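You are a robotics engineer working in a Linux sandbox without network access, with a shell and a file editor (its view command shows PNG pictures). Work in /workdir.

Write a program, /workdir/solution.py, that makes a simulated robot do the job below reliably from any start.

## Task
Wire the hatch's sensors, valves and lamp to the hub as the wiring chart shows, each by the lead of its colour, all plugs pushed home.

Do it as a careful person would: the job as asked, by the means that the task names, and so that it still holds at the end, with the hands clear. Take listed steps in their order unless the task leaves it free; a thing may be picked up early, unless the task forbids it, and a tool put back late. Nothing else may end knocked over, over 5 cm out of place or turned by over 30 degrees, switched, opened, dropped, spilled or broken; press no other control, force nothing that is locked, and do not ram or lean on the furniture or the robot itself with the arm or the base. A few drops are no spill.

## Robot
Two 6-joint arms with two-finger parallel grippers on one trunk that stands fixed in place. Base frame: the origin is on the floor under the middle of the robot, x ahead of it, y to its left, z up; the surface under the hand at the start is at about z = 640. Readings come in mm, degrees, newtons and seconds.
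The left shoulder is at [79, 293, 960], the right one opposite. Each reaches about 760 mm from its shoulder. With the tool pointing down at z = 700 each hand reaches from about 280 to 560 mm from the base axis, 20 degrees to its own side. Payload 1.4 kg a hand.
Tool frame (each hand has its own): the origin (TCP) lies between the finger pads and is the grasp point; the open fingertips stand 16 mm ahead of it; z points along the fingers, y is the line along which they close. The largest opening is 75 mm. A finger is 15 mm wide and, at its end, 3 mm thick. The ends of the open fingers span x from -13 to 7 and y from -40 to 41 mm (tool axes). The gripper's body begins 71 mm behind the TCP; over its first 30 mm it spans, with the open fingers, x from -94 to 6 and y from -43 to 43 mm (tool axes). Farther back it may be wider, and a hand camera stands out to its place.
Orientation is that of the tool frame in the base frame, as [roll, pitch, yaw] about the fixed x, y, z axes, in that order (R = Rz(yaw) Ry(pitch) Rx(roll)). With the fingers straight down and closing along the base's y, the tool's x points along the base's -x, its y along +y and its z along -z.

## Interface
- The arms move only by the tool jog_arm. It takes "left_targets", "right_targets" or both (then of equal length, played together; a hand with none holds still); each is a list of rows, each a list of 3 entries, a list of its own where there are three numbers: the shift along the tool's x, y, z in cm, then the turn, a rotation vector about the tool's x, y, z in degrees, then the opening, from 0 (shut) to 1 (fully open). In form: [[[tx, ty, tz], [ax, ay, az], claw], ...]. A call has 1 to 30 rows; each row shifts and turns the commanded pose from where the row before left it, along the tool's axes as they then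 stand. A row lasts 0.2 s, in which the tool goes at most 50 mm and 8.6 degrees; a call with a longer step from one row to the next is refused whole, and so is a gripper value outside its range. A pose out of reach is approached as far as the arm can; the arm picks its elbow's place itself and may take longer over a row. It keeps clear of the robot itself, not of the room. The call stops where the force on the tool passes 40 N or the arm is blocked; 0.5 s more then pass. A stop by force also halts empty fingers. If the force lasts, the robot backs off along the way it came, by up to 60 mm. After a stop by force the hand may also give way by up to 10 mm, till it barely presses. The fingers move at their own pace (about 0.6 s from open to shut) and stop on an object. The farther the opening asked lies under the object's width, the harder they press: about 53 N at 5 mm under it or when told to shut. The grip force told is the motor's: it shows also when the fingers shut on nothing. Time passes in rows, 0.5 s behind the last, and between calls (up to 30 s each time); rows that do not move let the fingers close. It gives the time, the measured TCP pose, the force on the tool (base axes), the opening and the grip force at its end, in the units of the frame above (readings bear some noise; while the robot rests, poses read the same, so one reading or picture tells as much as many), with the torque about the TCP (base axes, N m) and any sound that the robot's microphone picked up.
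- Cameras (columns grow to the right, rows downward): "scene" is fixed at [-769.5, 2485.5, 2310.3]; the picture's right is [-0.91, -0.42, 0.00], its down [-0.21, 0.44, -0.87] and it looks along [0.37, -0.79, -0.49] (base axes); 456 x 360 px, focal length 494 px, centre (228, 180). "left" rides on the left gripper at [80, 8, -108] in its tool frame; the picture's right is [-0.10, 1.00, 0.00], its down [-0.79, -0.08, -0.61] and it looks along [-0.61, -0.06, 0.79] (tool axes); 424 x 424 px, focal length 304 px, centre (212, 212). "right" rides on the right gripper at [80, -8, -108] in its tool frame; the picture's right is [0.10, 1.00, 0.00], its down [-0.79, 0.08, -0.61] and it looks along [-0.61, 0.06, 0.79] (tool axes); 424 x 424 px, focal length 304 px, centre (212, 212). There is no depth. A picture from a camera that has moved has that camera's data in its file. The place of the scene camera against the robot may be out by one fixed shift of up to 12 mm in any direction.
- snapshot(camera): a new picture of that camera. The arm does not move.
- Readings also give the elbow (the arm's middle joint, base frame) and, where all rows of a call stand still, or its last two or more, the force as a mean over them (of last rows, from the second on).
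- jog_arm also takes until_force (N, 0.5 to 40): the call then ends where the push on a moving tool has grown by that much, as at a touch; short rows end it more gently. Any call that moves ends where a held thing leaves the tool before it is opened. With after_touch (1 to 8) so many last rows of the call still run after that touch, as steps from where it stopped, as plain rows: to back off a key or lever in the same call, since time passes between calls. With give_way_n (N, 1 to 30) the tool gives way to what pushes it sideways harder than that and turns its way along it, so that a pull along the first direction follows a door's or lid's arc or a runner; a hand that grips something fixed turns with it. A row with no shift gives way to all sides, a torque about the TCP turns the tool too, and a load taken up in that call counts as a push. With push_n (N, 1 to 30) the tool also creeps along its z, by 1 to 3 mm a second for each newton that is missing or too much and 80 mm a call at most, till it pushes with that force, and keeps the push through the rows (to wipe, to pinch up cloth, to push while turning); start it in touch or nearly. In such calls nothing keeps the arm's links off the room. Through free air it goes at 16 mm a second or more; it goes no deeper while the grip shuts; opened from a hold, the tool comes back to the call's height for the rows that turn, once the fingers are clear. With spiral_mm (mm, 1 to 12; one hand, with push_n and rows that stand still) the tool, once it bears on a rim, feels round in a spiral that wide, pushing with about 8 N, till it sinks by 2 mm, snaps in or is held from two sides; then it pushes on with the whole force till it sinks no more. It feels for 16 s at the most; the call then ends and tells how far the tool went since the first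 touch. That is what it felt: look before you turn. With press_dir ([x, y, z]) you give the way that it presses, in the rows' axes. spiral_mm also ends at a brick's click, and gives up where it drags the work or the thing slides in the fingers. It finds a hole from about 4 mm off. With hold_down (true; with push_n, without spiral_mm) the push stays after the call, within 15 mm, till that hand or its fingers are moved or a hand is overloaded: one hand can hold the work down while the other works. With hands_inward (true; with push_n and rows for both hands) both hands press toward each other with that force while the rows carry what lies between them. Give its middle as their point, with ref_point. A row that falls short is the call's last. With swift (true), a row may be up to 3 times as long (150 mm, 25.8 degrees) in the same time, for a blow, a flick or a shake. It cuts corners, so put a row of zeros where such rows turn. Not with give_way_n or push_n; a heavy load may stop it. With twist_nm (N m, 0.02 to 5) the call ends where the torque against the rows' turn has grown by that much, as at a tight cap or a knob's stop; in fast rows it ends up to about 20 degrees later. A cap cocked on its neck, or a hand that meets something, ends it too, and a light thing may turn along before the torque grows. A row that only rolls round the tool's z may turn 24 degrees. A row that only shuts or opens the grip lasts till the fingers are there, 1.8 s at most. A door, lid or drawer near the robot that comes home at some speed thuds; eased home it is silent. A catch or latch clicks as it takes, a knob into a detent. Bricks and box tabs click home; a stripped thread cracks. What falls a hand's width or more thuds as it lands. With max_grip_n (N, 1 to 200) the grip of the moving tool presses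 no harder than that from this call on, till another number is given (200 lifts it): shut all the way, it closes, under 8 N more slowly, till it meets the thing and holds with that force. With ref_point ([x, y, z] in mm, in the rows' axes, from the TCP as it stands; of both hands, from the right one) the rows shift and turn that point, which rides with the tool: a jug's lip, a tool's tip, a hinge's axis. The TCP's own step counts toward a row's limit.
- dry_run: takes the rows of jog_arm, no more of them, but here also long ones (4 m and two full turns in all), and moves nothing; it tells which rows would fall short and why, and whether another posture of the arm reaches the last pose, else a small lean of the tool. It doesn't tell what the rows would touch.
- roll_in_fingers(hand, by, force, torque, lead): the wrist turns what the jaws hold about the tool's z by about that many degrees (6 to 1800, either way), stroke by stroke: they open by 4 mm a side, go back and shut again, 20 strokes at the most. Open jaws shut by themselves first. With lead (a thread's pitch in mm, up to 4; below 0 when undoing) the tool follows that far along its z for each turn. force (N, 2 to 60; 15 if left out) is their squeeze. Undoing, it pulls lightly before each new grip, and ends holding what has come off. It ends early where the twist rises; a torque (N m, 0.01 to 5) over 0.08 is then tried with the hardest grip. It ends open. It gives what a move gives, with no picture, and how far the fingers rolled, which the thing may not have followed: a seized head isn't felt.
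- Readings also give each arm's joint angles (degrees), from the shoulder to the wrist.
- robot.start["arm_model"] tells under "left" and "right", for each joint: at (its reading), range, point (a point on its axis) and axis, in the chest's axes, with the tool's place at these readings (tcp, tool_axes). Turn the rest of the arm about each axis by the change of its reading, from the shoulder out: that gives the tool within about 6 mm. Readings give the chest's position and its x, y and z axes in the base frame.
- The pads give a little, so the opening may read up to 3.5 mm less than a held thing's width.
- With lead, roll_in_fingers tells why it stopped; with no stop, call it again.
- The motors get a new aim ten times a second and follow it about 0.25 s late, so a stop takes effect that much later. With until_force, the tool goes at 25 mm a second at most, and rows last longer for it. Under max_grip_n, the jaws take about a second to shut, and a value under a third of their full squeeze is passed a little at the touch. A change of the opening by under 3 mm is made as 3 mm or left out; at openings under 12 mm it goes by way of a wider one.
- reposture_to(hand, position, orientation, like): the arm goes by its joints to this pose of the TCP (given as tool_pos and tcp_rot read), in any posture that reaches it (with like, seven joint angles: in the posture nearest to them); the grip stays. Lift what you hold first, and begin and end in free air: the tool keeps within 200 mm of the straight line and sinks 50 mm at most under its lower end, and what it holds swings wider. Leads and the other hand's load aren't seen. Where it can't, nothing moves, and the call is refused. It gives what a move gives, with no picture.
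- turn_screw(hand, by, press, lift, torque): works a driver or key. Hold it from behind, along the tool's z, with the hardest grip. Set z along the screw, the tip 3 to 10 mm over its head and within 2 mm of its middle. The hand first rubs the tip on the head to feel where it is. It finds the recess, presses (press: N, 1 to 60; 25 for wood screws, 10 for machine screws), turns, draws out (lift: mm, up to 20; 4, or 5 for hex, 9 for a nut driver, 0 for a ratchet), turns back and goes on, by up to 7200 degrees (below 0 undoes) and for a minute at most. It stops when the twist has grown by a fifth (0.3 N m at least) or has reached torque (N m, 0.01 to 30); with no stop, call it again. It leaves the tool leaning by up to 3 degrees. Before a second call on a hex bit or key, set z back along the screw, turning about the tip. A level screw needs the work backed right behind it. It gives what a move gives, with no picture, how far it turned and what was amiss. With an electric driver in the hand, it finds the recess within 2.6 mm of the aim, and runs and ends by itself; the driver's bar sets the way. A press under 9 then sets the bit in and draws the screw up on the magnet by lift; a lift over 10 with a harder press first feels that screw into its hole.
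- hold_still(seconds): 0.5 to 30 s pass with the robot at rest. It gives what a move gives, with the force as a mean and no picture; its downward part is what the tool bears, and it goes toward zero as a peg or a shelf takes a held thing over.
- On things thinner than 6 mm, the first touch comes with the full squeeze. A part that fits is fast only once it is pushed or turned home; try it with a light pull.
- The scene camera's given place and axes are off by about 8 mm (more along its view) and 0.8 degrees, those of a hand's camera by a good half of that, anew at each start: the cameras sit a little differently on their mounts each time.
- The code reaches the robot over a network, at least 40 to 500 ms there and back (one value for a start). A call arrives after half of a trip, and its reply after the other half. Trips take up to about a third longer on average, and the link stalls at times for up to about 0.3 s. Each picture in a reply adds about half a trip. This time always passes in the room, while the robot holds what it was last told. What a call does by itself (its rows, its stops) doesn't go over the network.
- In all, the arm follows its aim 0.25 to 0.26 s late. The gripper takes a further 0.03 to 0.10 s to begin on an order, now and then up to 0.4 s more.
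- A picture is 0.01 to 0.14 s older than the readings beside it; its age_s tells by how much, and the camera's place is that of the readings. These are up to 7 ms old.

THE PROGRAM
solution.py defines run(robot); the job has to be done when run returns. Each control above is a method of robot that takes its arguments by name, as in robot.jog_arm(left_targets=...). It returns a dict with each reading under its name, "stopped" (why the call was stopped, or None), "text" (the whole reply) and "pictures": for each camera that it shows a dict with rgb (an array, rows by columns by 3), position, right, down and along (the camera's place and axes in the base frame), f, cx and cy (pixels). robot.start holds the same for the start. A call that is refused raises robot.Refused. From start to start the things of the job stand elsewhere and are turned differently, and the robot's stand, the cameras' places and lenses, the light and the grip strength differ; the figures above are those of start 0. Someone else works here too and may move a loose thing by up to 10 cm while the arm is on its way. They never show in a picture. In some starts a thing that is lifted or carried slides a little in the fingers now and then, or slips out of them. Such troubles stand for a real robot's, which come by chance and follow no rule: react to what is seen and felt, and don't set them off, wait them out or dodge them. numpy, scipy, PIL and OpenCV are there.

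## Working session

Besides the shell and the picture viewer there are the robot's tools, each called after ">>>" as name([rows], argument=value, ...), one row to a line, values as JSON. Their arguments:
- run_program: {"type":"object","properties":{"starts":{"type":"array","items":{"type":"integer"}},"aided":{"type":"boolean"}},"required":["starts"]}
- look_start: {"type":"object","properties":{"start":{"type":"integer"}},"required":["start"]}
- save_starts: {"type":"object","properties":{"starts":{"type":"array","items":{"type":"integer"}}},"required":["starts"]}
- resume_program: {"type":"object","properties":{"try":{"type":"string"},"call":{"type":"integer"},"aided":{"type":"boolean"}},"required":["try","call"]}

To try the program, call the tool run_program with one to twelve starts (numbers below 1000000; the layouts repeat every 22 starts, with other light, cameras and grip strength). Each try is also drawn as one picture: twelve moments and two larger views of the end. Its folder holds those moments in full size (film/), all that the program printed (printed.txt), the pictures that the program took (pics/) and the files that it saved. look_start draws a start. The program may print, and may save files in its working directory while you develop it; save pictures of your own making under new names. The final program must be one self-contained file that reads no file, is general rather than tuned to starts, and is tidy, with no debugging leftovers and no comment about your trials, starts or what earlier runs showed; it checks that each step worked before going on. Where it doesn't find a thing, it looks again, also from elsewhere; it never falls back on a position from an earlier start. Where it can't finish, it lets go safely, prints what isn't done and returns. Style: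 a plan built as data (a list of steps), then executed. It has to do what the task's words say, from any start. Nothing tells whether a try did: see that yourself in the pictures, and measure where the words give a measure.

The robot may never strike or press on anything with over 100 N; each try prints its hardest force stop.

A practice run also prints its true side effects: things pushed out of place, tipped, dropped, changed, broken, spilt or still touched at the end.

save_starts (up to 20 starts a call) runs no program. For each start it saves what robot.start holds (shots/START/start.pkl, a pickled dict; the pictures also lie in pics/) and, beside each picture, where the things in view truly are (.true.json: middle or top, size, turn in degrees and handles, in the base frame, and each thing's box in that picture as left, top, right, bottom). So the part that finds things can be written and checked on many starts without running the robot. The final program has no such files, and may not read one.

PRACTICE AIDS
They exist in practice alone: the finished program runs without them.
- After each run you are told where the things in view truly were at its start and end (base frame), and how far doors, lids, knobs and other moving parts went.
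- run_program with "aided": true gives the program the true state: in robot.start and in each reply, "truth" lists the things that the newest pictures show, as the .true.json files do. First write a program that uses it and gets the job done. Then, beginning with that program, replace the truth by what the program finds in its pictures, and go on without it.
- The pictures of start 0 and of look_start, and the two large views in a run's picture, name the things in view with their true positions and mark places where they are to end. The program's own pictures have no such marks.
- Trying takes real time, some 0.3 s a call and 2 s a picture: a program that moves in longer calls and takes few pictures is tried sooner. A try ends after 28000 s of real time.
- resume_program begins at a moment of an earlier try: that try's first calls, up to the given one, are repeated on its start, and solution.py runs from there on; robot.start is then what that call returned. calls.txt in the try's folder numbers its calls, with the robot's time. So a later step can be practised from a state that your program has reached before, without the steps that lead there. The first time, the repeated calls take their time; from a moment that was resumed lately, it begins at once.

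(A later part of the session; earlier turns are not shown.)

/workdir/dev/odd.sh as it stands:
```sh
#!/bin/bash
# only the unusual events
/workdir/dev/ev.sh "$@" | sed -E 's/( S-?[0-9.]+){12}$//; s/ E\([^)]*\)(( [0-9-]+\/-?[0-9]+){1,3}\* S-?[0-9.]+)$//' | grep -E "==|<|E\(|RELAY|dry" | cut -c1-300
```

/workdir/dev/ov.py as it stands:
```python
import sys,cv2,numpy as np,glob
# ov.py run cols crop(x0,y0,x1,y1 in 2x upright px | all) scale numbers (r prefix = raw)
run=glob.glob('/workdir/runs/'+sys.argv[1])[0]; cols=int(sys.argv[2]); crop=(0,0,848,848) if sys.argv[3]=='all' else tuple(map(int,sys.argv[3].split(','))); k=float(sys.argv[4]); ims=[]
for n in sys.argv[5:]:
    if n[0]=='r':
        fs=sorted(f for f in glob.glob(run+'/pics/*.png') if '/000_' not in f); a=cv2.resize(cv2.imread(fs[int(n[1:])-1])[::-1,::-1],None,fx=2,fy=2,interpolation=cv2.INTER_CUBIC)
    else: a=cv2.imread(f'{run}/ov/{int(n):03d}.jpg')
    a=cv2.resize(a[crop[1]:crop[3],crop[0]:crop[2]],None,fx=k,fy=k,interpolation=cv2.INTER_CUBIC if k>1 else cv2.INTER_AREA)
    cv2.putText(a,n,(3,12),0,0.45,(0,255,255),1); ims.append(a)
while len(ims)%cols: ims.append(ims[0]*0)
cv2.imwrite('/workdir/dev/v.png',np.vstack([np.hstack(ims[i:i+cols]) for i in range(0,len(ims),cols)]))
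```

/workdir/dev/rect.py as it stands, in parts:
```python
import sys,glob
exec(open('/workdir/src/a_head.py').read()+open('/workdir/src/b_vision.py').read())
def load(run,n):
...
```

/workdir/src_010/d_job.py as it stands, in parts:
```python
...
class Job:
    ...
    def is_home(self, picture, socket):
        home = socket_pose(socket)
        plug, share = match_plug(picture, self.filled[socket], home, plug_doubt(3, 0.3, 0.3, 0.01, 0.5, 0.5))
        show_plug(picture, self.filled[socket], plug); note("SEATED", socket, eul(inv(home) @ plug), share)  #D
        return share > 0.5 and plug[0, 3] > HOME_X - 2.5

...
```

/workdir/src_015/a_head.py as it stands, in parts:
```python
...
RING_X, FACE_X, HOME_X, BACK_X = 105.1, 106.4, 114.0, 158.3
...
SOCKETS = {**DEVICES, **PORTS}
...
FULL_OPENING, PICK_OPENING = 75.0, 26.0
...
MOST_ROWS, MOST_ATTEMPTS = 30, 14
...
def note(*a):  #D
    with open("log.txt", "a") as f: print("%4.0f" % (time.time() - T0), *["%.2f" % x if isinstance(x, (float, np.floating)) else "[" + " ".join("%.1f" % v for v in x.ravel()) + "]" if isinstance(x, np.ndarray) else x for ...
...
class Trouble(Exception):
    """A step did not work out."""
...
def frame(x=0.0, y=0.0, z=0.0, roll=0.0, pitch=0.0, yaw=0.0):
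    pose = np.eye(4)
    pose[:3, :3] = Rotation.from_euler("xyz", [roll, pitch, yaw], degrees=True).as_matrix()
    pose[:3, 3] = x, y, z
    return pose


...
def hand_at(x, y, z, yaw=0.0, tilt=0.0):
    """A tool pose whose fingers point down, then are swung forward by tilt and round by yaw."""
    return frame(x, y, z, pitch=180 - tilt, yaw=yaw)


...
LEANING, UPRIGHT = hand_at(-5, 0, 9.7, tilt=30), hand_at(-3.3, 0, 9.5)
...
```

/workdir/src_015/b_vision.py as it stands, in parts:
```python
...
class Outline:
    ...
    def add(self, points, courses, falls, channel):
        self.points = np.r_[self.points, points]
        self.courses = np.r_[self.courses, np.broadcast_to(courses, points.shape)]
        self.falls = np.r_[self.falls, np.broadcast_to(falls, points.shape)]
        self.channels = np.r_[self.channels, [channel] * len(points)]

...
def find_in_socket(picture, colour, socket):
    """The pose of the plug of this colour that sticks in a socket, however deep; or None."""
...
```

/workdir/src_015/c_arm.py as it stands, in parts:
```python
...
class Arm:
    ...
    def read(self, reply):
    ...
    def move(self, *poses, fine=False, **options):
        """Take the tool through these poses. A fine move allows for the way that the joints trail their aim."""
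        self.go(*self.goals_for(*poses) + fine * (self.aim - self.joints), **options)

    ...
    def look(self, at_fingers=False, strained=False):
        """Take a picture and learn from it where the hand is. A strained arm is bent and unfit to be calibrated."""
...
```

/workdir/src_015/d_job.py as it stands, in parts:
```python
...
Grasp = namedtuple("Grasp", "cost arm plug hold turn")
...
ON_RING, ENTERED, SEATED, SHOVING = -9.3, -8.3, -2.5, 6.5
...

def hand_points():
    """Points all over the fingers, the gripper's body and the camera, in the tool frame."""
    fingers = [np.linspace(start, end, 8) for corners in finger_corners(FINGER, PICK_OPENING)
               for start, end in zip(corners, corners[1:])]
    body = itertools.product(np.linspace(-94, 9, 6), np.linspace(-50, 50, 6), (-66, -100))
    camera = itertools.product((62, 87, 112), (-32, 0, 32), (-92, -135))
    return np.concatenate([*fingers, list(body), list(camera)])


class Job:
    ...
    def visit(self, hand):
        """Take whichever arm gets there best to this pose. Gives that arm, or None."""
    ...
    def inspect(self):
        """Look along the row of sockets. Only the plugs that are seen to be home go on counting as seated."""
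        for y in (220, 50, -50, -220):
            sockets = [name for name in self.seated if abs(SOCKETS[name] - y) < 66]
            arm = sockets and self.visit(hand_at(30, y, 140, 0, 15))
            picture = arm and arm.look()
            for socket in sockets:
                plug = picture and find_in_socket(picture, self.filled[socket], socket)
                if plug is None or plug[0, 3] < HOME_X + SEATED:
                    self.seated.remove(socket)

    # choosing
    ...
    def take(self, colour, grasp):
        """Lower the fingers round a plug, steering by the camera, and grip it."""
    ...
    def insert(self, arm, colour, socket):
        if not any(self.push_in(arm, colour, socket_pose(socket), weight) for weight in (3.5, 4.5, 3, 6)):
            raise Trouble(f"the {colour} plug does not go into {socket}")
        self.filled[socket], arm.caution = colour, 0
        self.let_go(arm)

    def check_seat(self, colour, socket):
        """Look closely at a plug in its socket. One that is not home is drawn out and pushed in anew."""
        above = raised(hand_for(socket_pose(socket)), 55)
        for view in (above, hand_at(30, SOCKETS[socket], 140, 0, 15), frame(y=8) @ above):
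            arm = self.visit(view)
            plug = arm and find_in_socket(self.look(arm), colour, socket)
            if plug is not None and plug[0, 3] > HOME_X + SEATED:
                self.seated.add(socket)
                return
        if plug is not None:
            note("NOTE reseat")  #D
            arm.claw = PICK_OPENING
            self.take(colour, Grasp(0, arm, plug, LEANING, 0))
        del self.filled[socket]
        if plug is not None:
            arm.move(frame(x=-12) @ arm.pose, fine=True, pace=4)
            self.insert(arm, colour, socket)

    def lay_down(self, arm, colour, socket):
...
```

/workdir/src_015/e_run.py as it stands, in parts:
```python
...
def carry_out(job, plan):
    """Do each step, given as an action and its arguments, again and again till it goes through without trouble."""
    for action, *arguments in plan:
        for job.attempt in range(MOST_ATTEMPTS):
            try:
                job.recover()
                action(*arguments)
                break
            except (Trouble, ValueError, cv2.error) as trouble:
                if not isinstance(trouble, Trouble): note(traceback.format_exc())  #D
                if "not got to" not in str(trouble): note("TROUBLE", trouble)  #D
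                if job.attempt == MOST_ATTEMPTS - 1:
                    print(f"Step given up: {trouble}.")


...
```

>>> run_program(starts=[48,57,44,46], aided=true)

```text
start 48: the program ran to its end; ended at 2398 s after 1720 calls; force stops 0; side effects: none; picture: runs/016_start48/film.png
truly, at the start (base frame, mm): yellow lead middle [333.0, -161.0, 650.0]; yellow plug middle [346.0, 85.0, 654.0], turned 177.0 degrees; yellow plug middle [319.0, -407.0, 654.0], turned 180.0 degrees; green lead middle [229.0, -85.0, 650.0]; green plug middle [242.0, 161.0, 654.0], turned 178.0 degrees; orange lead middle [405.0, -165.0, 650.0]; orange plug middle [418.0, 81.0, 654.0], turned 177.0 degrees; orange plug middle [391.0, -411.0, 654.0], turned 180.0 degrees; blue lead middle [301.0, -89.0, 650.0]; blue plug middle [314.0, 157.0, 654.0], turned -179.0 degrees; purple lead middle [373.0, -93.0, 650.0]; purple plug middle [386.0, 153.0, 654.0], turned 177.0 degrees; purple plug middle [359.0, -339.0, 654.0], turned 180.0 degrees; red lead middle [261.0, -157.0, 650.0]; red plug middle [274.0, 89.0, 654.0], turned -4.0 degrees; hatch wiring plate middle [372.0, -128.0, 686.0], turned -93.0 degrees
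truly, at the end (base frame, mm): yellow lead middle [359.0, 18.0, 660.0]; green lead middle [347.0, -22.0, 665.0]; green plug middle [460.0, -149.0, 682.0], turned -96.0 degrees; orange lead middle [343.0, -41.0, 666.0]; blue lead middle [346.0, -126.0, 664.0]; blue plug middle [453.0, -287.0, 682.0], turned -108.0 degrees; purple lead middle [346.0, -205.0, 662.0]; purple plug middle [462.0, -115.0, 682.0], turned 85.0 degrees; red lead middle [332.0, -292.0, 662.0]; red plug middle [458.0, -184.0, 682.0], turned -93.0 degrees; red plug middle [446.0, -417.0, 681.0], turned -98.0 degrees; hatch wiring plate middle [372.0, -128.0, 686.0], turned -93.0 degrees
Step given up: the blue plug has not got to hub port 6.
Step given up: no loose blue plug is to be seen.
Not plugged in: hub port 6.

start 57: the program ran to its end; ended at 935 s after 539 calls; force stops 0; side effects: none; picture: runs/016_start57/film.png
truly, at the start (base frame, mm): yellow lead middle [319.0, -14.0, 650.0]; yellow plug middle [325.0, 233.0, 654.0], turned 179.0 degrees; yellow plug middle [312.0, -261.0, 654.0], turned -179.0 degrees; green lead middle [213.0, 59.0, 650.0]; green plug middle [219.0, 305.0, 654.0], turned 179.0 degrees; orange lead middle [391.0, -16.0, 650.0]; orange plug middle [397.0, 231.0, 654.0], turned 179.0 degrees; orange plug middle [384.0, -263.0, 654.0], turned -179.0 degrees; blue lead middle [285.0, 57.0, 650.0]; blue plug middle [291.0, 304.0, 654.0], turned -178.0 degrees; blue plug middle [278.0, -190.0, 654.0], turned -179.0 degrees; purple lead middle [357.0, 55.0, 650.0]; purple plug middle [363.0, 302.0, 654.0], turned 179.0 degrees; purple plug middle [350.0, -192.0, 654.0], turned -179.0 degrees; red lead middle [247.0, -12.0, 650.0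]; red plug middle [253.0, 234.0, 654.0], turned -2.0 degrees
truly, at the end (base frame, mm): yellow lead middle [342.0, 163.0, 661.0]; yellow plug middle [454.0, 302.0, 681.0], turned 86.0 degrees; yellow plug middle [448.0, 68.0, 682.0], turned 89.0 degrees; green lead middle [330.0, 123.0, 665.0]; green plug middle [452.0, 238.0, 682.0], turned 71.0 degrees; green plug middle [446.0, 0.0, 682.0], turned 95.0 degrees; orange lead middle [327.0, 114.0, 664.0]; orange plug middle [451.0, 173.0, 682.0], turned -42.0 degrees; orange plug middle [449.0, 102.0, 682.0], turned -93.0 degrees; blue lead middle [314.0, -102.0, 663.0]; blue plug middle [444.0, -67.0, 682.0], turned -90.0 degrees; blue plug middle [443.0, -138.0, 682.0], turned 152.0 degrees; purple lead middle [331.0, -58.0, 662.0]; purple plug middle [447.0, 35.0, 681.0], turned -92.0 degrees; purple plug middle [441.0, -202.0, 682.0], turned -92.0 degrees; red lead middle [323.0, -144.0, 662.0]
All leads are plugged in as the chart shows.

start 44: the program ran to its end; ended at 896 s after 601 calls; force stops 0; side effects: none; picture: runs/016_start44/film.png
truly, at the start (base frame, mm): yellow lead middle [384.0, -71.0, 650.0]; yellow plug middle [385.0, 176.0, 654.0], turned -180.0 degrees; yellow plug middle [383.0, -318.0, 654.0], turned -177.0 degrees; green lead middle [277.0, 0.0, 650.0]; green plug middle [277.0, 246.0, 654.0], turned -179.0 degrees; green plug middle [275.0, -247.0, 654.0], turned -179.0 degrees; orange lead middle [456.0, -71.0, 650.0]; orange plug middle [457.0, 176.0, 654.0], turned -180.0 degrees; orange plug middle [455.0, -318.0, 654.0], turned -177.0 degrees; blue lead middle [349.0, -1.0, 650.0]; blue plug middle [349.0, 246.0, 654.0], turned -176.0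 degrees; blue plug middle [347.0, -247.0, 654.0], turned -178.0 degrees; purple lead middle [421.0, -1.0, 650.0]; purple plug middle [421.0, 246.0, 654.0], turned -180.0 degrees; purple plug middle [419.0, -248.0, 654.0], turned -177.0 degrees; red lead middle [313.0, -71.0, 650.0]
truly, at the end (base frame, mm): yellow lead middle [402.0, 107.0, 661.0]; yellow plug middle [512.0, 249.0, 682.0], turned 81.0 degrees; yellow plug middle [511.0, 14.0, 682.0], turned -89.0 degrees; green lead middle [401.0, 39.0, 667.0]; green plug middle [512.0, 184.0, 682.0], turned 83.0 degrees; green plug middle [511.0, -53.0, 682.0], turned -91.0 degrees; orange lead middle [391.0, 53.0, 663.0]; orange plug middle [511.0, 119.0, 682.0], turned 77.0 degrees; orange plug middle [511.0, 49.0, 682.0], turned -91.0 degrees; blue lead middle [388.0, -128.0, 662.0]; blue plug middle [511.0, -121.0, 682.0], turned -85.0 degrees; blue plug middle [510.0, -191.0, 682.0], turned -97.0 degrees; purple lead middle [399.0, -113.0, 660.0]; purple plug middle [511.0, -19.0, 682.0], turned -89.0 degrees; purple plug middle [510.0, -256.0, 682.0], turned -101.0 degrees; red lead middle [392.0, -202.0, 662.0]
Step given up: the blue plug has not got to hub port 6.
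All leads are plugged in as the chart shows.

start 46: the program ran to its end; ended at 837 s after 508 calls; force stops 0; side effects: none; picture: runs/016_start46/film.png
truly, at the start (base frame, mm): yellow lead middle [373.0, -201.0, 650.0]; yellow plug middle [369.0, 46.0, 654.0], turned -179.0 degrees; yellow plug middle [375.0, -448.0, 654.0], turned -177.0 degrees; green lead middle [264.0, -132.0, 650.0]; green plug middle [260.0, 114.0, 654.0], turned -178.0 degrees; green plug middle [266.0, -379.0, 654.0], turned -178.0 degrees; orange lead middle [445.0, -200.0, 650.0]; orange plug middle [441.0, 47.0, 654.0], turned -179.0 degrees; orange plug middle [447.0, -447.0, 654.0], turned -177.0 degrees; blue lead middle [336.0, -131.0, 650.0]; blue plug middle [332.0, 115.0, 654.0], turned -176.0 degrees; blue plug middle [338.0, -378.0, 654.0], turned -177.0 degrees; purple lead middle [408.0, -130.0, 650.0]; purple plug middle [404.0, 116.0, 654.0], turned -179.0 degrees; purple plug middle [410.0, -377.0, 654.0], turned -177.0 degrees; red lead middle [301.0, -202.0, 650.0]
truly, at the end (base frame, mm): yellow lead middle [393.0, -30.0, 662.0]; yellow plug middle [495.0, 120.0, 682.0], turned 89.0 degrees; yellow plug middle [498.0, -114.0, 682.0], turned -85.0 degrees; green lead middle [377.0, -61.0, 664.0]; green plug middle [496.0, 56.0, 682.0], turned -34.0 degrees; green plug middle [499.0, -181.0, 682.0], turned -91.0 degrees; orange lead middle [380.0, -82.0, 663.0]; orange plug middle [497.0, -9.0, 682.0], turned -74.0 degrees; orange plug middle [497.0, -79.0, 682.0], turned -92.0 degrees; blue lead middle [371.0, -289.0, 663.0]; blue plug middle [500.0, -249.0, 682.0], turned 89.0 degrees; purple lead middle [383.0, -251.0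, 661.0]; purple plug middle [498.0, -147.0, 682.0], turned -88.0 degrees; purple plug middle [501.0, -384.0, 681.0], turned 131.0 degrees; red lead middle [391.0, -309.0, 664.0]; red plug middle [499.0, -215.0, 682.0], turned -89.0 degrees
All leads are plugged in as the chart shows.
```

```bash
cd /workdir && dev/odd.sh 016_start{48,44} | cut -c1-260 | head -70; cat dev/ev.sh; cat dev/lg.sh
```

```text
== 016_start48
 <CHART 13 136542215364>
71 orange gate sensor right (35,168,6|90) t0 <shift [-0.6 0.4 7.0 -0.0 1.5 0.2]> <TROUBLE the plate is not where it was> <plate moved [-1.3 -56.4 -0.1]> <seek plate True> <TEST DROP 6 of 12> <TROUBLE the right arm stopped: the held thing left the tool> <plate 
159 orange gate sensor left (-39,285,6|54) t0 <clutter [37.9]> <aside [0.0 -14.0] 7.01>
291 orange P1 right (27,-200,6|-61) t0 <clutter [64.9]> <aside [0.0 14.0] 51.51> <TEST SHIFT [-3.8 46.1 -0.3]>
324 orange P1 right (46,-193,6|-56) t0 <TROUBLE the plate is not where it was> <plate moved [-5.7 46.0 0.2]> <seek plate True>
526 purple P3 right (-0,307,6|89) t0 <plate moved [-3.9 46.3 -0.3]> <seek plate True>
557 purple P3 right (3,216,6|79) t0 <clutter [12.7]> <aside [0.0 -14.0] 37.05>
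586 purple P3 right (21,215,6|79) t0 <clutter [15.1]> <aside [0.0 22.0] 16.22>
612 purple P3 right (2,216,6|79) t0 <clutter [11.4]> <aside [0.0 -14.0] 33.79>
636 purple P3 right (17,217,6|79) t5 <clutter [10.0]> <TEST DROP 17 of 20> <TROUBLE the right arm stopped: the held thing left the tool>
692 purple P3 right (64,48,6|7) t5 <propped 8.27>
1115 blue P6 right (-76,280,6|88) t0 <TEST DROP 11 of 20> <TROUBLE the right arm stopped: the held thing left the tool> <TROUBLE no loose blue plug is to be seen>
1304 blue P6 right (89,161,6|4) t0 <TROUBLE no loose blue plug is to be seen>
1521 blue P6 right (90,161,6|4) t0 <TROUBLE no loose blue plug is to be seen>
1806 blue P6 right (89,160,6|4) t-5 <TROUBLE no loose blue plug is to be seen>+
2204 red P5 right (-117,143,6|89) t0 <clutter [3.2]>
2435 green P4 right (-147,-188,6|-96) t15 E(-7.8,0.0,0.6) 17/2 19/4* S1.0 S0.5 S0.5 S0.5 S1.5 S1.0 S1.5 S1.0 S0.5 S1.5 S0.5 S0.0 <TROUBLE no loose blue plug is to be seen>
2731 blue P6 right (89,159,6|2) t0 <TROUBLE no loose blue plug is to be seen>+
3056 blue P6 right (90,160,6|2) t-5 <TROUBLE no loose blue plug is to be seen>
3224 blue P6 right (89,159,6|1) t5 <TROUBLE no loose blue plug is to be seen>+
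3637 blue P6 right (90,160,6|5) t5 <TROUBLE no loose blue plug is to be seen>
== 016_start44
 <CHART 13 -36542215364> <CHART 14 136542-15364>
82 orange gate sensor left (35,235,6|90) t-5 <TEST DROP 3 of 20> <TROUBLE the left arm stopped: the held thing left the tool>
194 orange P1 right (36,-278,6|-80) t0 <shift [1.8 -1.3 2.9 0.2 0.4 -0.4]>
280 purple gate valve right (-1,-236,6|-90) t5 <TEST DROP 6 of 21> <TROUBLE the right arm stopped: the held thing left the tool>
313 purple gate valve right (-8,-260,6|-96) t5 E(-5.9,0.1,0.1) 18/5 18/-2* S1.5 <plate moved [-0.2 -0.3 -0.1]> <seek plate True>
643 yellow P2 left (-46,-155,6|-86) t0 <TEST DROP 2 of 20> <TROUBLE the left arm stopped: the held thing left the tool>
682 yellow P2 left (-58,-153,6|-93) t0 <clutter [1.0]>
794 blue bolt valve right (-73,-236,6|-90) t5 E(-6.2,0.4,0.2) 18/5 19/1* S1.0 <TEST SHIFT [-2.6 -61.5 -1.6]>
881 blue P6 left (-73,306,6|90) t0 <TROUBLE the plate is not where it was> <plate moved [-3.2 -61.5 -1.7]> <seek plate True>
909 RELAY blue P6 left (-75,275,6|87) t0 False (-10,149,6|75) <plate moved [-4.3 -129.9 -1.0]> <seek plate True>
975 blue P6 right (-5,151,6|53) t0 <TROUBLE the plate is not where it was> <plate moved [0.7 -0.4 0.2]> <seek plate True> <plate moved [1.1 66.5 -0.3]> <seek plate True>
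1017 blue P6 right (-10,144,16|56) t0 <TROUBLE the fingers did not close on the blue plug alone>
1075 blue P6 right (-13,140,18|55) t0 <TROUBLE the fingers did not close on the blue plug alone>
1236 red P5 right (-108,137,6|91) t0 <clutter [77.6]> <aside [0.0 14.0] 21.39>
1271 red P5 right (-122,134,6|96) t0 <clutter [0.6]>
1491 green P4 left (-148,-188,6|-93) t0 E(-7.4,0.2,0.6) 18/3 17/2 23/4*
1665 blue P6 right (-22,143,15|60) t0 E(-15.7,0.3,-4.6) <SLID [4.5 -3.3 -5.7]> E(-10.1,0.4,0.3)
#!/bin/bash
# compact event list
for r in "$@"; do echo "== $r"; grep -E "CHOSE|RELAY|TROUBLE|ENTRY|PUSH|SEATED|SLID|Error|dry|seek|CHART|CHECK|NOTE" /workdir/runs/$r/log.txt | python3 -c "
import sys,re
out=''
for l in sys.stdin:
    l=l.strip(); t,r=l.split(' ',1) if ' ' in l else ('',l)
    v=[re.findall(r'-?[\d.]+',x) for x in re.findall(r'\[(.*?)\]',r)]
    if r.startswith(('CHOSE','RELAY')):
        r=re.sub(r'\[(\S+) (\S+) (\S+) \S+ \S+ (\S+)\]',lambda m:'(%.0f,%.0f,%.0f|%.0f)'%tuple(map(float,m.groups())),r); out=re.sub(r'\n[^\n]* t-?\d+( (True|False) \S+)?\Z','',out) if '-a' not in sys.argv else out; out+='\n'+t+' '+r.replace('CHOSE ','').replace('hub port ','P').replace(' cost ',' c').replace(' turn ',' t')
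    elif r.startswith('ENTRY'): out+=' E(%s,%s,%s)'%tuple(v[0][:3])
    elif r.startswith('PUSH'): out+=' %.0f/%.0f'%(-float(v[0][0]),float(v[0][2]))+('*' if 'snap' in r else '')
    elif r.startswith('SEATED'): out+=' S%s'%v[0][0]+('' if float(r.split()[-1])>.7 else '?'+r.split()[-1])
    elif r.startswith('seek plate True') and int(t)<100: pass
    elif r.startswith('dry'): out+=' dry'
    else: out+=' <'+r[:150]+'>'
out=re.sub(r'( dry)+',' dry',out); out=re.sub(r'( <[^>]*>(?: <[^>]*>)?)\1+',r'\1+',out).replace('NOTE ','')
print(out[1:] if out[:1]=='\n' else out)"; done
#!/bin/bash
# lg.sh run t0 t1 : compact log
awk -v a=$2 -v b=$3 '$1>=a && $1<=b' /workdir/runs/$1/log.txt | sed -E 's/^ *//; s/ +/ /g; s/ t [0-9.]+ at/ at/; s/(left|right) step \[[^]]*\] share//; s/-0\.0/0/g; s/ 0\.0/ 0/g' | python3 -c "
import sys,re
o=''
for l in sys.stdin:
    t,r=l.strip().split(' ',1)
    if r.startswith('jog'):
        r=re.sub(r' q \[.*?\]',lambda m:' q['+' '.join('%.0f'%float(x) for x in m.group(0)[4:-1].split())+']',r); o+='\n'+t+' '+r[4:].replace('right','R').replace('left','L')
    else: o+=('\n      ' if r.startswith('pic') else ' | ')+r
print(o)"
```

```bash
cd /workdir && dev/lg.sh 016_start48 1115 1330 | cut -c1-170 | head -70
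```

```text
 | CHOSE blue hub port 6 right [-75.6 279.5 6.2 0 0 87.8] turn 0
1117 356 R 7 at [-72.1 246.0 68.8 -0.9 -30.2 88.2] q[57 51 96 2 75 -20] lag [2.4 1.1 5.6 -2.6 -4.3 4.3] F [-0.3 -0.9 1.6] w 26.50 00
      pic 115  0.95 n 22
1120 358 R 4 at [-76.5 243.0 29.2 -0.7 -29.9 87.9] q[58 56 97 -3 76 -20] lag [1.0 1.4 2.4 1.9 -10.7 4.4] F [-0.4 -1.2 1.6] w 26.50 0.10
      pic 116  1.00 n 15 | plug [-75.6 279.4 6.0 0 0 87.2] 0.80 hand [-0.5 -1.9 12.8 -0.4 0.1 0.3]
1123 360 R 4 at [-76.2 242.3 16.4 -0.1 -29.7 87.5] q[58 58 96 -4 75 -20] lag [2.3 2.6 2.3 -1.5 -12.5 4.5] F [-1.5 -2.5 2.0] w 26.50 00
      pic 117  0.86 n 14 | plug [-75.3 279.4 5.6 0 0 86.8] 0.72 hand [-1.8 -0.8 1.0 -0.1 0.3 0.7]
1128 362 R 2 at [-75.8 243.4 16.2 -0.2 -29.9 87.6] q[58 59 96 -5 75 -20] lag [2.7 1.0 4.9 -0.7 -11.7 4.4] F [-2.0 -3.0 2.7] w 10.90 59.10 | NOTE TEST DROP 11 of 20
1145 363 R 20 at [-21.8 51.4 116.2 -0.6 -28.3 36.6] q[38 24 131 -6 92 8] lag [-231.1 140.1 26.3 -146.2 59.0 101.5] F [2.3 1.8 -1.9] w 00 45.50 the held thing L the tool |
1147 364 R 2 at [-22.1 51.7 116.1 -0.6 -28.3 36.7] q[39 25 131 -6 92 8] lag [-0.5 -0.2 0 0.2 0.3 0.4] F [1.4 1.4 -1.5] w 26.10 00
1148 365 R 6 at [-19.8 53.9 171.2 -0.5 -29.1 36.6] q[39 15 128 6 92 8] lag [-0.6 -0.7 -1.8 11.5 -1.0 -0.6] F [0.1 0 -2.2] w 26.10 00
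1152 366 R 13 at [-56.0 -293.3 246.2 -0.1 1.1 5.2] q[-24 10 113 56 90 -22] lag [6.7 8.0 -13.6 18.1 0.9 -5.4] F [-3.2 0.7 -0.6] w 26.10 00
1155 368 L 13 at [-51.5 197.4 200.2 -0.2 9.4 -0.9] q[35 37 87 61 85 31] lag [-6.0 4.6 -4.9 6.5 -1.5 2.2] F [-2.6 1.4 0] w 25.70 00
      pic 118  0.97 n 114
1159 371 L 7 at [-81.2 197.9 168.5 0.2 26.0 0.1] q[34 48 82 69 77 29] lag [-5.4 6.6 -9.9 12.7 -4.0 -8.3] F [-3.7 2.1 0.6] w 25.70 0.10
      pic 119  1.00 n 30
1165 373 L 13 at [-98.5 534.8 246.6 -2.0 2.0 3.4] q[-23 11 112 57 89 -23] lag [1.4 -0.7 -6.2 6.1 7.2 -3.6] F [-0.6 -0.1 -1.6] w 25.70 0.10
1168 375 R 13 at [-46.8 -0.2 199.1 0.5 8.9 0.2] q[27 29 101 56 84 33] lag [2.3 4.6 -5.4 12.7 -1.6 3.0] F [-2.6 -1.1 0.3] w 26.10 00
      pic 120  0.87 n 106
1173 378 R 7 at [-75.6 2.3 170.2 0 25.6 -0.9] q[26 41 96 64 76 31] lag [0.5 5.1 0.7 8.8 -2.5 -10.9] F [-3.1 -0.9 0.4] w 26.10 0.10
      pic 121  1.00 n 17
1178 381 R 10 at [-50.8 -196.9 198.2 0.6 10.0 -0.9] q[-6 20 114 54 89 1] lag [-0.1 -0.1 -4.5 4.7 8.0 -8.6] F [3.1 -0.4 -0.6] w 26.10 0.10
      pic 122  0.98 n 81
1181 384 R 7 at [-76.4 -197.0 168.2 0.7 25.8 -0.8] q[-6 34 110 60 90 1] lag [0.6 2.3 -0.6 9.8 10.4 -6.0] F [-3.0 0.1 0.5] w 26.10 0.10
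      pic 123  1.00 n 32
1184 386 R 6 at [-58.3 -288.9 246.8 1.2 2.3 4.9] q[-23 11 112 58 90 -22] lag [2.7 -1.1 -4.6 0.2 5.4 -10.3] F [1.0 1.1 -1.8] w 26.10 0.10
1189 388 L 16 at [36.4 176.7 128.9 -0.7 0.2 19.2] q[32 51 77 48 90 48] lag [-4.1 4.9 -12.5 11.5 6.3 4.2] F [-2.1 1.0 0.6] w 25.70 0.10
      pic 124  1.00 n 90
1193 391 L 8 at [33.9 298.5 125.8 -0.1 1.0 20.1] q[17 43 93 42 90 34] lag [-1.4 -1.1 -11.3 4.8 6.5 -2.7] F [4.0 -0.8 -1.6] w 25.70 0.10
      pic 125  0.93 n 80
1197 393 L 11 at [-101.3 537.5 243.2 -1.4 2.4 3.7] q[-23 11 112 57 90 -22] lag [-0.1 -1.2 -10.2 10.1 0.5 -6.1] F [1.0 -0.4 -2.6] w 25.70 0.20
1202 395 R 16 at [43.7 61.9 132.8 0.7 -1.1 20.0] q[31 50 77 49 88 17] lag [2.0 6.4 -3.0 9.6 3.8 2.2] F [-3.2 -1.8 0.6] w 26.10 00
      pic 126  0.90 n 159
1206 398 R 8 at [41.0 -60.4 130.5 0.3 -0.1 18.8] q[17 40 97 41 88 4] lag [3.6 0.3 1.2 -0.2 2.6 -8.6] F [3.6 1.1 -1.4] w 26.10 0.10
      pic 127  0.91 n 135
1210 401 R 8 at [39.6 -179.5 127.4 0.3 0 18.8] q[-0 36 105 37 89 -13] lag [1.9 -3.6 -1.1 4.2 2.9 -10.0] F [3.5 -0.1 -1.4] w 26.10 0.10
      pic 128  0.97 n 131
1215 404 R 8 at [41.0 -299.7 129.1 0.1 -0.9 19.1] q[-19 38 101 38 89 -32] lag [2.5 2.5 -5.2 9.5 5.7 -6.5] F [-3.4 1.1 0.8] w 26.10 00
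      pic 129  0.92 n 106
1221 407 R 20 at [-73.4 183.6 131.4 1.2 23.7 -19.5] q[43 58 72 58 66 67] lag [0.8 1.2 8.3 6.5 -7.2 -0.4] F [-3.1 -2.3 1.1] w 26.10 0.10
      pic 130  1.00 n 33
1227 409 R 18 at [-56.6 -288.8 245.9 0.8 1.0 5.1] q[-23 10 113 56 89 -22] lag [2.9 6.4 -12.9 14.5 9.6 -11.1] F [-3.0 2.0 -1.0] w 26.10 0.10
1231 411 L 12 at [-82.5 299.2 127.4 -0.4 24.3 -20.8] q[27 46 97 58 88 3] lag [-3.5 6.8 -15.4 16.2 1.7 4.2] F [-1.8 0.6 0.9] w 25.70 00
      pic 131  1.00 n 18
1236 413 L 11 at [-100.4 534.7 245.0 -1.9 2.3 3.2] q[-23 11 112 57 90 -22] lag [-0.3 -1.4 -9.5 8.1 4.2 -4.3] F [0.7 0.6 -2.3] w 25.70 0.10
1240 415 R 16 at [-76.1 61.3 128.0 1.0 24.0 -19.5] q[30 45 99 49 69 53] lag [0.4 1.5 -1.8 13.5 -3.0 1.0] F [-2.4 -1.1 1.1] w 26.10 0.10
      pic 132  1.00 n 16
1245 418 R 8 at [-78.1 -57.3 129.6 0.8 24.9 -20.7] q[12 38 113 48 74 36] lag [1.3 1.1 -1.9 7.5 8.2 -7.2] F [2.4 0.3 -1.9] w 26.10 00
      pic 133  1.00 n 14
1248 421 R 8 at [-76.7 -177.3 127.6 0.9 23.9 -20.9] q[-10 37 115 49 82 16] lag [0.9 3.6 -5.9 15.8 9.7 -8.5] F [-2.2 0.3 1.1] w 26.10 0.10
      pic 134  1.00 n 25
1252 424 R 8 at [-77.5 -296.8 128.6 0.9 23.9 -20.9] q[-30 42 105 55 91 -2] lag [0.8 5.6 -7.3 11.6 13.1 -6.6] F [-2.6 0.8 0.9] w 26.10 00
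      pic 135  1.00 n 24 | TROUBLE no loose blue plug is to be seen
1256 426 R 8 at [-56.0 -290.4 243.8 0.5 1.5 5.1] q[-23 11 112 56 90 -22] lag [4.1 1.2 -10.9 16.3 2.6 -8.0] F [0.6 -0.1 -1.4] w 26.10 00
1259 428 L 13 at [-51.7 198.1 199.6 -0.4 9.5 -0.9] q[35 37 88 61 85 31] lag [-4.4 5.4 -8.2 9.0 0.6 3.6] F [-2.3 1.5 0.3] w 25.70 0.20
      pic 136  0.97 n 116
1263 431 L 7 at [-81.6 197.1 169.3 -0.2 26.4 0] q[34 49 82 70 76 28] lag [-5.0 5.2 -7.5 9.6 0.7 -6.0] F [-3.6 1.9 0.6] w 25.70 0.10
      pic 137  1.00 n 30
1267 433 L 13 at [-98.6 534.5 245.2 -2.2 2.0 3.2] q[-23 11 112 57 89 -23] lag [0.3 -2.3 -7.4 8.5 8.2 -2.7] F [-0.4 -0.3 -1.2] w 25.70 0.10
1270 435 R 13 at [-45.0 0.8 199.9 0.5 8.7 0.2] q[27 29 100 56 84 32] lag [1.9 3.4 -0.6 11.3 -2.4 2.4] F [-2.9 -0.9 0.1] w 26.10 0.10
      pic 138  0.85 n 106
1274 438 R 7 at [-74.0 1.8 168.9 0.1 25.5 -0.9] q[26 42 95 64 76 30] lag [2.0 3.1 2.0 11.1 -3.6 -9.4] F [-3.4 -1.2 0.3] w 26.10 0.10
      pic 139  1.00 n 17
1278 441 R 10 at [-49.4 -195.8 197.9 0.7 9.9 -1.0] q[-6 20 114 54 89 1] lag [-1.5 -2.4 -1.7 4.9 9.6 -11.1] F [3.2 -0.6 -0.6] w 26.10 00
      pic 140  0.99 n 88
1282 444 R 7 at [-76.4 -196.3 167.0 0.4 25.5 -0.9] q[-6 34 110 60 90 1] lag [-1.1 4.0 -4.4 15.4 9.6 -9.0] F [-3.0 -0.1 0.6] w 26.10 00
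      pic 141  1.00 n 32
1285 446 R 6 at [-57.9 -289.2 246.8 1.0 1.8 4.9] q[-23 10 112 58 89 -22] lag [3.3 2.6 -8.0 5.0 6.3 -8.7] F [3.6 -0.6 -0.9] w 26.10 0.10
1289 448 L 16 at [37.2 176.4 132.0 -1.0 0.2 19.2] q[32 51 77 49 89 48] lag [-3.0 7.9 -10.5 8.7 8.8 5.1] F [-3.2 1.9 0.7] w 25.70 00
      pic 142  1.00 n 89
```

```bash
cd /workdir && python3 dev/ov.py 016_start48 3 all 0.6 118 120 124 126 142 143
```

```text
(no output)
```

View /workdir/dev/v.png

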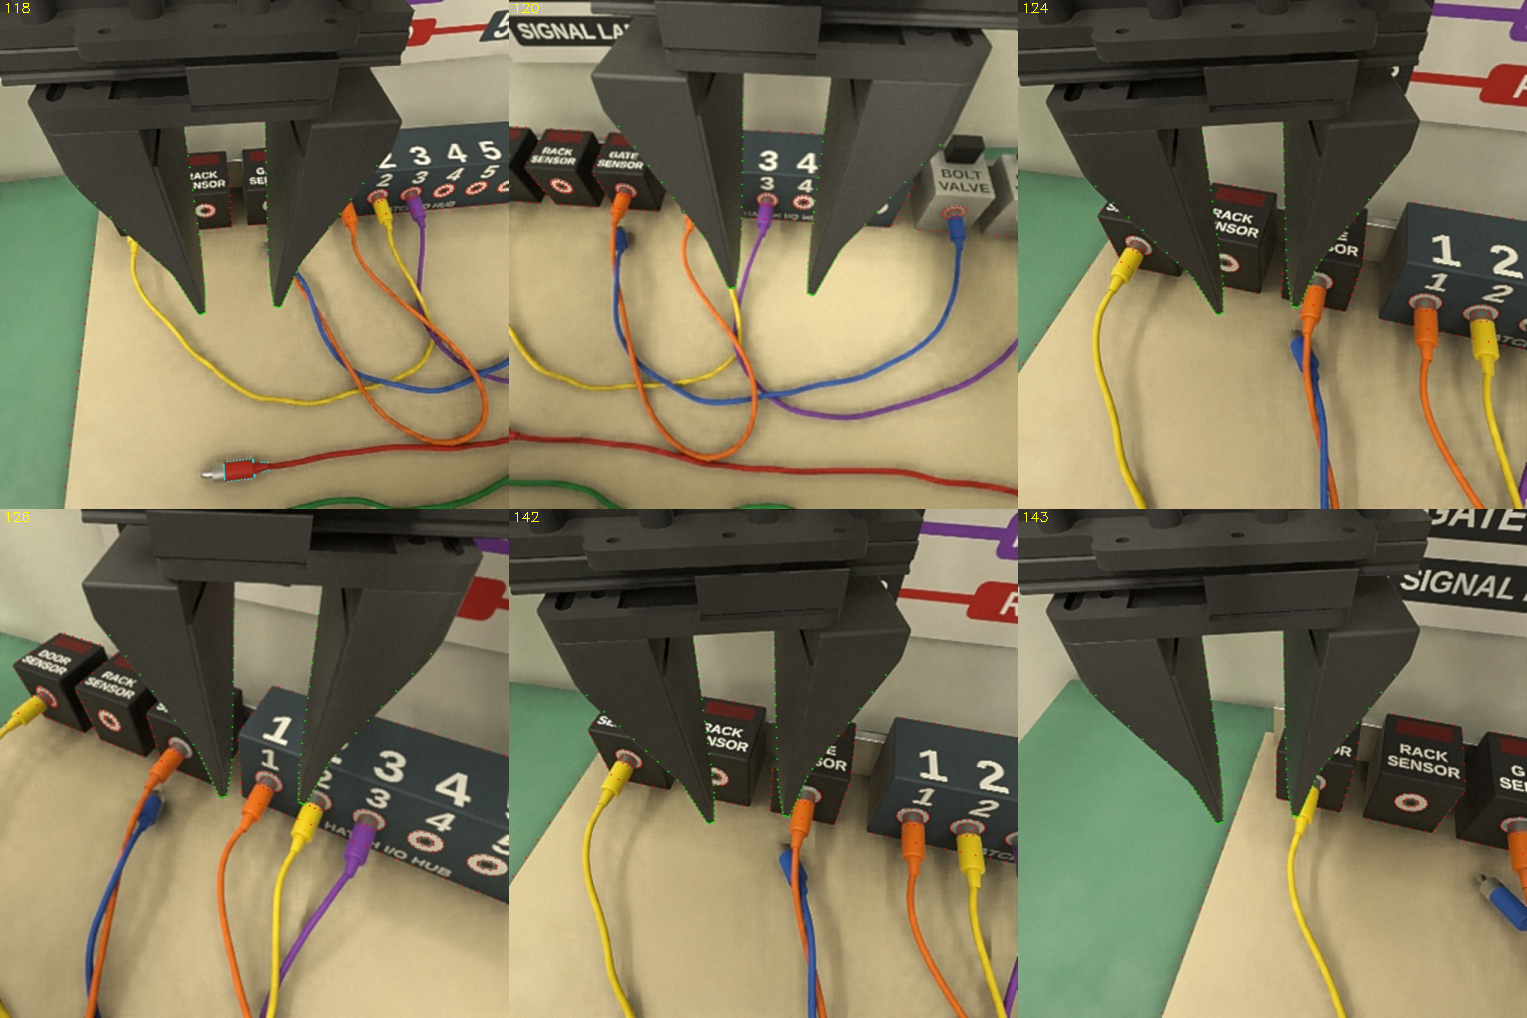

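```bash
cd /workdir && python3 - <<'EOF'
import re
def sub(path, old, new):
    s = open(path).read(); assert s.count(old) == 1, (path, old, s.count(old)); open(path, "w").write(s.replace(old, new))
J = "src/d_job.py"
sub(J, '''            sockets = [name for name in self.seated if abs(SOCKETS[name] - y) < 66]
            arm = sockets and self.visit(hand_at(30, y, 140, 0, 15))
            picture = arm and arm.look()
            for socket in sockets:
                plug = picture and find_in_socket(picture, self.filled[socket], socket)
                if plug is None or plug[0, 3] < HOME_X + SEATED:
                    self.seated.remove(socket)
''', '''            sockets = {name for name in self.seated if abs(SOCKETS[name] - y) < 66}
            self.seated -= sockets
            arm = self.visit(hand_at(30, y, 140, 0, 15)) if sockets else None
            if arm:
                picture = arm.look()
                self.seated |= {name for name in sockets if is_home(find_in_socket(picture, self.filled[name], name))}
''')
sub(J, '''            plug = arm and find_in_socket(self.look(arm), colour, socket)
            if plug is not None and plug[0, 3] > HOME_X + SEATED:
                self.seated.add(socket)
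                return
        if plug is not None:
            note("NOTE reseat")  #D
            arm.claw = PICK_OPENING
            self.take(colour, Grasp(0, arm, plug, LEANING, 0))
        del self.filled[socket]
        if plug is not None:
            arm.move(frame(x=-12) @ arm.pose, fine=True, pace=4)
            self.insert(arm, colour, socket)
''', '''            plug = find_in_socket(self.look(arm), colour, socket) if arm else None
            if is_home(plug):
                self.seated.add(socket)
                return
        if plug is None:
            del self.filled[socket]
            raise Trouble(f"the {colour} plug has not stayed in {socket}")
        note("NOTE reseat")  #D
        arm.claw = PICK_OPENING
        self.take(colour, Grasp(0, arm, plug, LEANING, 0))
        del self.filled[socket]
        arm.move(frame(x=-12) @ arm.pose, fine=True, pace=4)
        self.insert(arm, colour, socket)
''')
sub(J, '''def hand_points():''', '''def is_home(plug):
    return plug is not None and plug[0, 3] > HOME_X + SEATED


def hand_points():''')
sub("src/e_run.py", '''        for job.attempt in range(MOST_ATTEMPTS):
            try:''', '''        for attempt in range(MOST_ATTEMPTS):
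            job.attempt = attempt
            try:''')
sub("src/e_run.py", "if job.attempt == MOST_ATTEMPTS - 1:", "if attempt == MOST_ATTEMPTS - 1:")
s = open("src/b_vision.py").read(); open("src/b_vision.py", "w").write("\n\n" + s)
EOF
cat > final.sh <<'EOF'
#!/bin/sh
cd /workdir; cat src/a_head.py src/b_vision.py src/c_arm.py src/d_job.py src/e_run.py | grep -v '#D$' > solution.py; python -m py_compile solution.py
EOF
chmod +x final.sh; ./final.sh; wc solution.py; awk 'length>120{print FILENAME":"NR": "length": "$0}' solution.py
python3 - <<'EOF'
import ast,collections,re
src=open('/workdir/solution.py').read(); t=ast.parse(src)
words=collections.Counter(re.findall(r'[A-Za-z_]\w*',src))
names=set()
for n in ast.walk(t):
    if isinstance(n,(ast.FunctionDef,ast.ClassDef)): names.add(n.name)
    if isinstance(n,ast.Name) and isinstance(n.ctx,ast.Store): names.add(n.id)
    if isinstance(n,ast.Attribute) and isinstance(n.ctx,ast.Store): names.add(n.attr)
    if isinstance(n,ast.alias): names.add(n.asname or n.name)
print("once:",[n for n in names if words[n]<2])
loads={n.attr for n in ast.walk(t) if isinstance(n,ast.Attribute) and isinstance(n.ctx,ast.Load)}
print("attrs never read:",{n.attr for n in ast.walk(t) if isinstance(n,ast.Attribute) and isinstance(n.ctx,ast.Store)}-loads)
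import builtins
glob={n.name for n in t.body if isinstance(n,(ast.FunctionDef,ast.ClassDef))}|{m.id for n in t.body if isinstance(n,ast.Assign) for m in ast.walk(n) if isinstance(m,ast.Name) and isinstance(m.ctx,ast.Store)}|{a.asname or a.name for n in t.body if isinstance(n,(ast.Import,ast.ImportFrom)) for a in n.names}
tops=[n for n in t.body if isinstance(n,ast.FunctionDef)]+[m for n in t.body if isinstance(n,ast.ClassDef) for m in n.body if isinstance(m,ast.FunctionDef)]
for f in tops:
    st={n.id for n in ast.walk(f) if isinstance(n,ast.Name) and isinstance(n.ctx,ast.Store)}|{a.arg for a in ast.walk(f) if isinstance(a,ast.arg)}|{n.name for n in ast.walk(f) if isinstance(n,(ast.FunctionDef,ast.ExceptHandler)) and n is not f}
    ld={n.id for n in ast.walk(f) if isinstance(n,ast.Name) and isinstance(n.ctx,ast.Load)}
    if st-ld-{'_'}: print(f.name,"unused",st-ld-{'_'})
    if ld-st-glob-set(dir(builtins)): print(f.name,"UNDEFINED",ld-st-glob-set(dir(builtins)))
EOF
```

```text
 1463  8817 74332 solution.py
solution.py:222: 122:                 cv2.fillConvexPoly(mask, cv2.convexHull(self.project(view, points).clip(-5000, 5000).astype(np.int32)), 1)
solution.py:447: 121:         if abs((left - right)[0]) > 0.4 * (left - right)[1] or not 0.78 < norm(left - right) / (left_y - right_y) < 1.28:
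solution.py:536: 121:                 perched = max((plug_near(picture, colour, place + ray * height / ray[2], plug_doubt(3, 3, 3, 0.01, 5, 7))
solution.py:549: 127:     scores = rate_views(picture, outline, picture.view @ poses, 1.2) / len(outline.points) + rate_plugs(picture, colour, poses)
solution.py:557: 122:     CELLS = np.dstack(np.meshgrid(np.arange(-PLATE_HALF[0], FACE_X, CELL), np.arange(-PLATE_HALF[1], PLATE_HALF[1], CELL),
solution.py:576: 132:         points = [[x, y, 0] for x in np.arange(-6 - margin, 7 + margin, self.CELL) for y in np.arange(-width, width + 1, self.CELL)]
solution.py:603: 126:     return word_shape(cv2.putText(np.zeros((90, 400), np.uint8), word.upper(), (30, 70), cv2.FONT_HERSHEY_SIMPLEX, 2, 255, 7))
solution.py:736: 126:         room = np.minimum(joints - self.limits[:, 0] - [0, 0, 25, 0, 15, 0], self.limits[:, 1] - joints - [0, 0, 0, 0, 15, 0])
solution.py:903: 123:         pose, found = self.match_plate(clear, self.model(self.joints, self.fix), self.STRAIN if strained else self.doubt())
solution.py:927: 121:         return poses[..., 0, :, :], np.swapaxes(untwist(inv(poses[..., :1, :, :]) @ poses[..., 1:, :, :]), -1, -2) / 1e-3
solution.py:973: 122:             self.fix = self.fix + self.fix_doubt @ (np.einsum("naj,nj->a", pull, misses) + firmness @ (before - self.fix))
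solution.py:1040: 124:         for (z, tilt), y in itertools.product(((190, 10), (260, 0)), near + np.array([0, 120, -120, 240, -240]) * arm.sign):
solution.py:1106: 127:         views = [hand_at(-70, y, 400, yaw, tilt) for tilt in (47, 40, 52) for y, yaw in ((0, 0), (60, -10), (-60, 0), (90, 0))]
solution.py:1120: 130:         self.chart = [(list(DEVICES)[device], colour, list(PORTS)[port]) for device, colour, port in zip(devices, COLOURS, ports)]
solution.py:1168: 127:         return arm.can_follow(*arm.way_to(above), (above + low) / 2, low, hand, *arm.way_to(hand_for(place, grasp.hold), hand))
solution.py:1203: 122:             free = [n for n in reached if self.is_clear(hand_for(places[n], hold)) and self.is_clear(hand_for(places[n]))]
solution.py:1233: 125:                 propped, propped_share = match_plug(picture, colour, plug @ PROPPED, plug_doubt(2.5, 1.2, 0.8, 0.01, 1.5, 2))
solution.py:1263: 130:         costs = self.cables.clutter(colour, places) + self.cables.clutter(colour, places, margin=6) / 5 + norm(shifts, axis=1) / 2
solution.py:1266: 122:         costs += [500 * (not self.is_clear(hand_for(place, grasp.hold)) or ground(middle(place)) < 0) for place in places]
solution.py:1404: 122:         hemmed_in = middle(grasp.plug)[2] < 2 * PLUG_RADIUS and self.cables.clutter(colour, grasp.plug[None])[0] > CROWDED
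once: ['run']
attrs never read: set()
park unused {'self'}
find_bearings unused {'self'}
let_go unused {'self'}
check_held unused {'self'}
```

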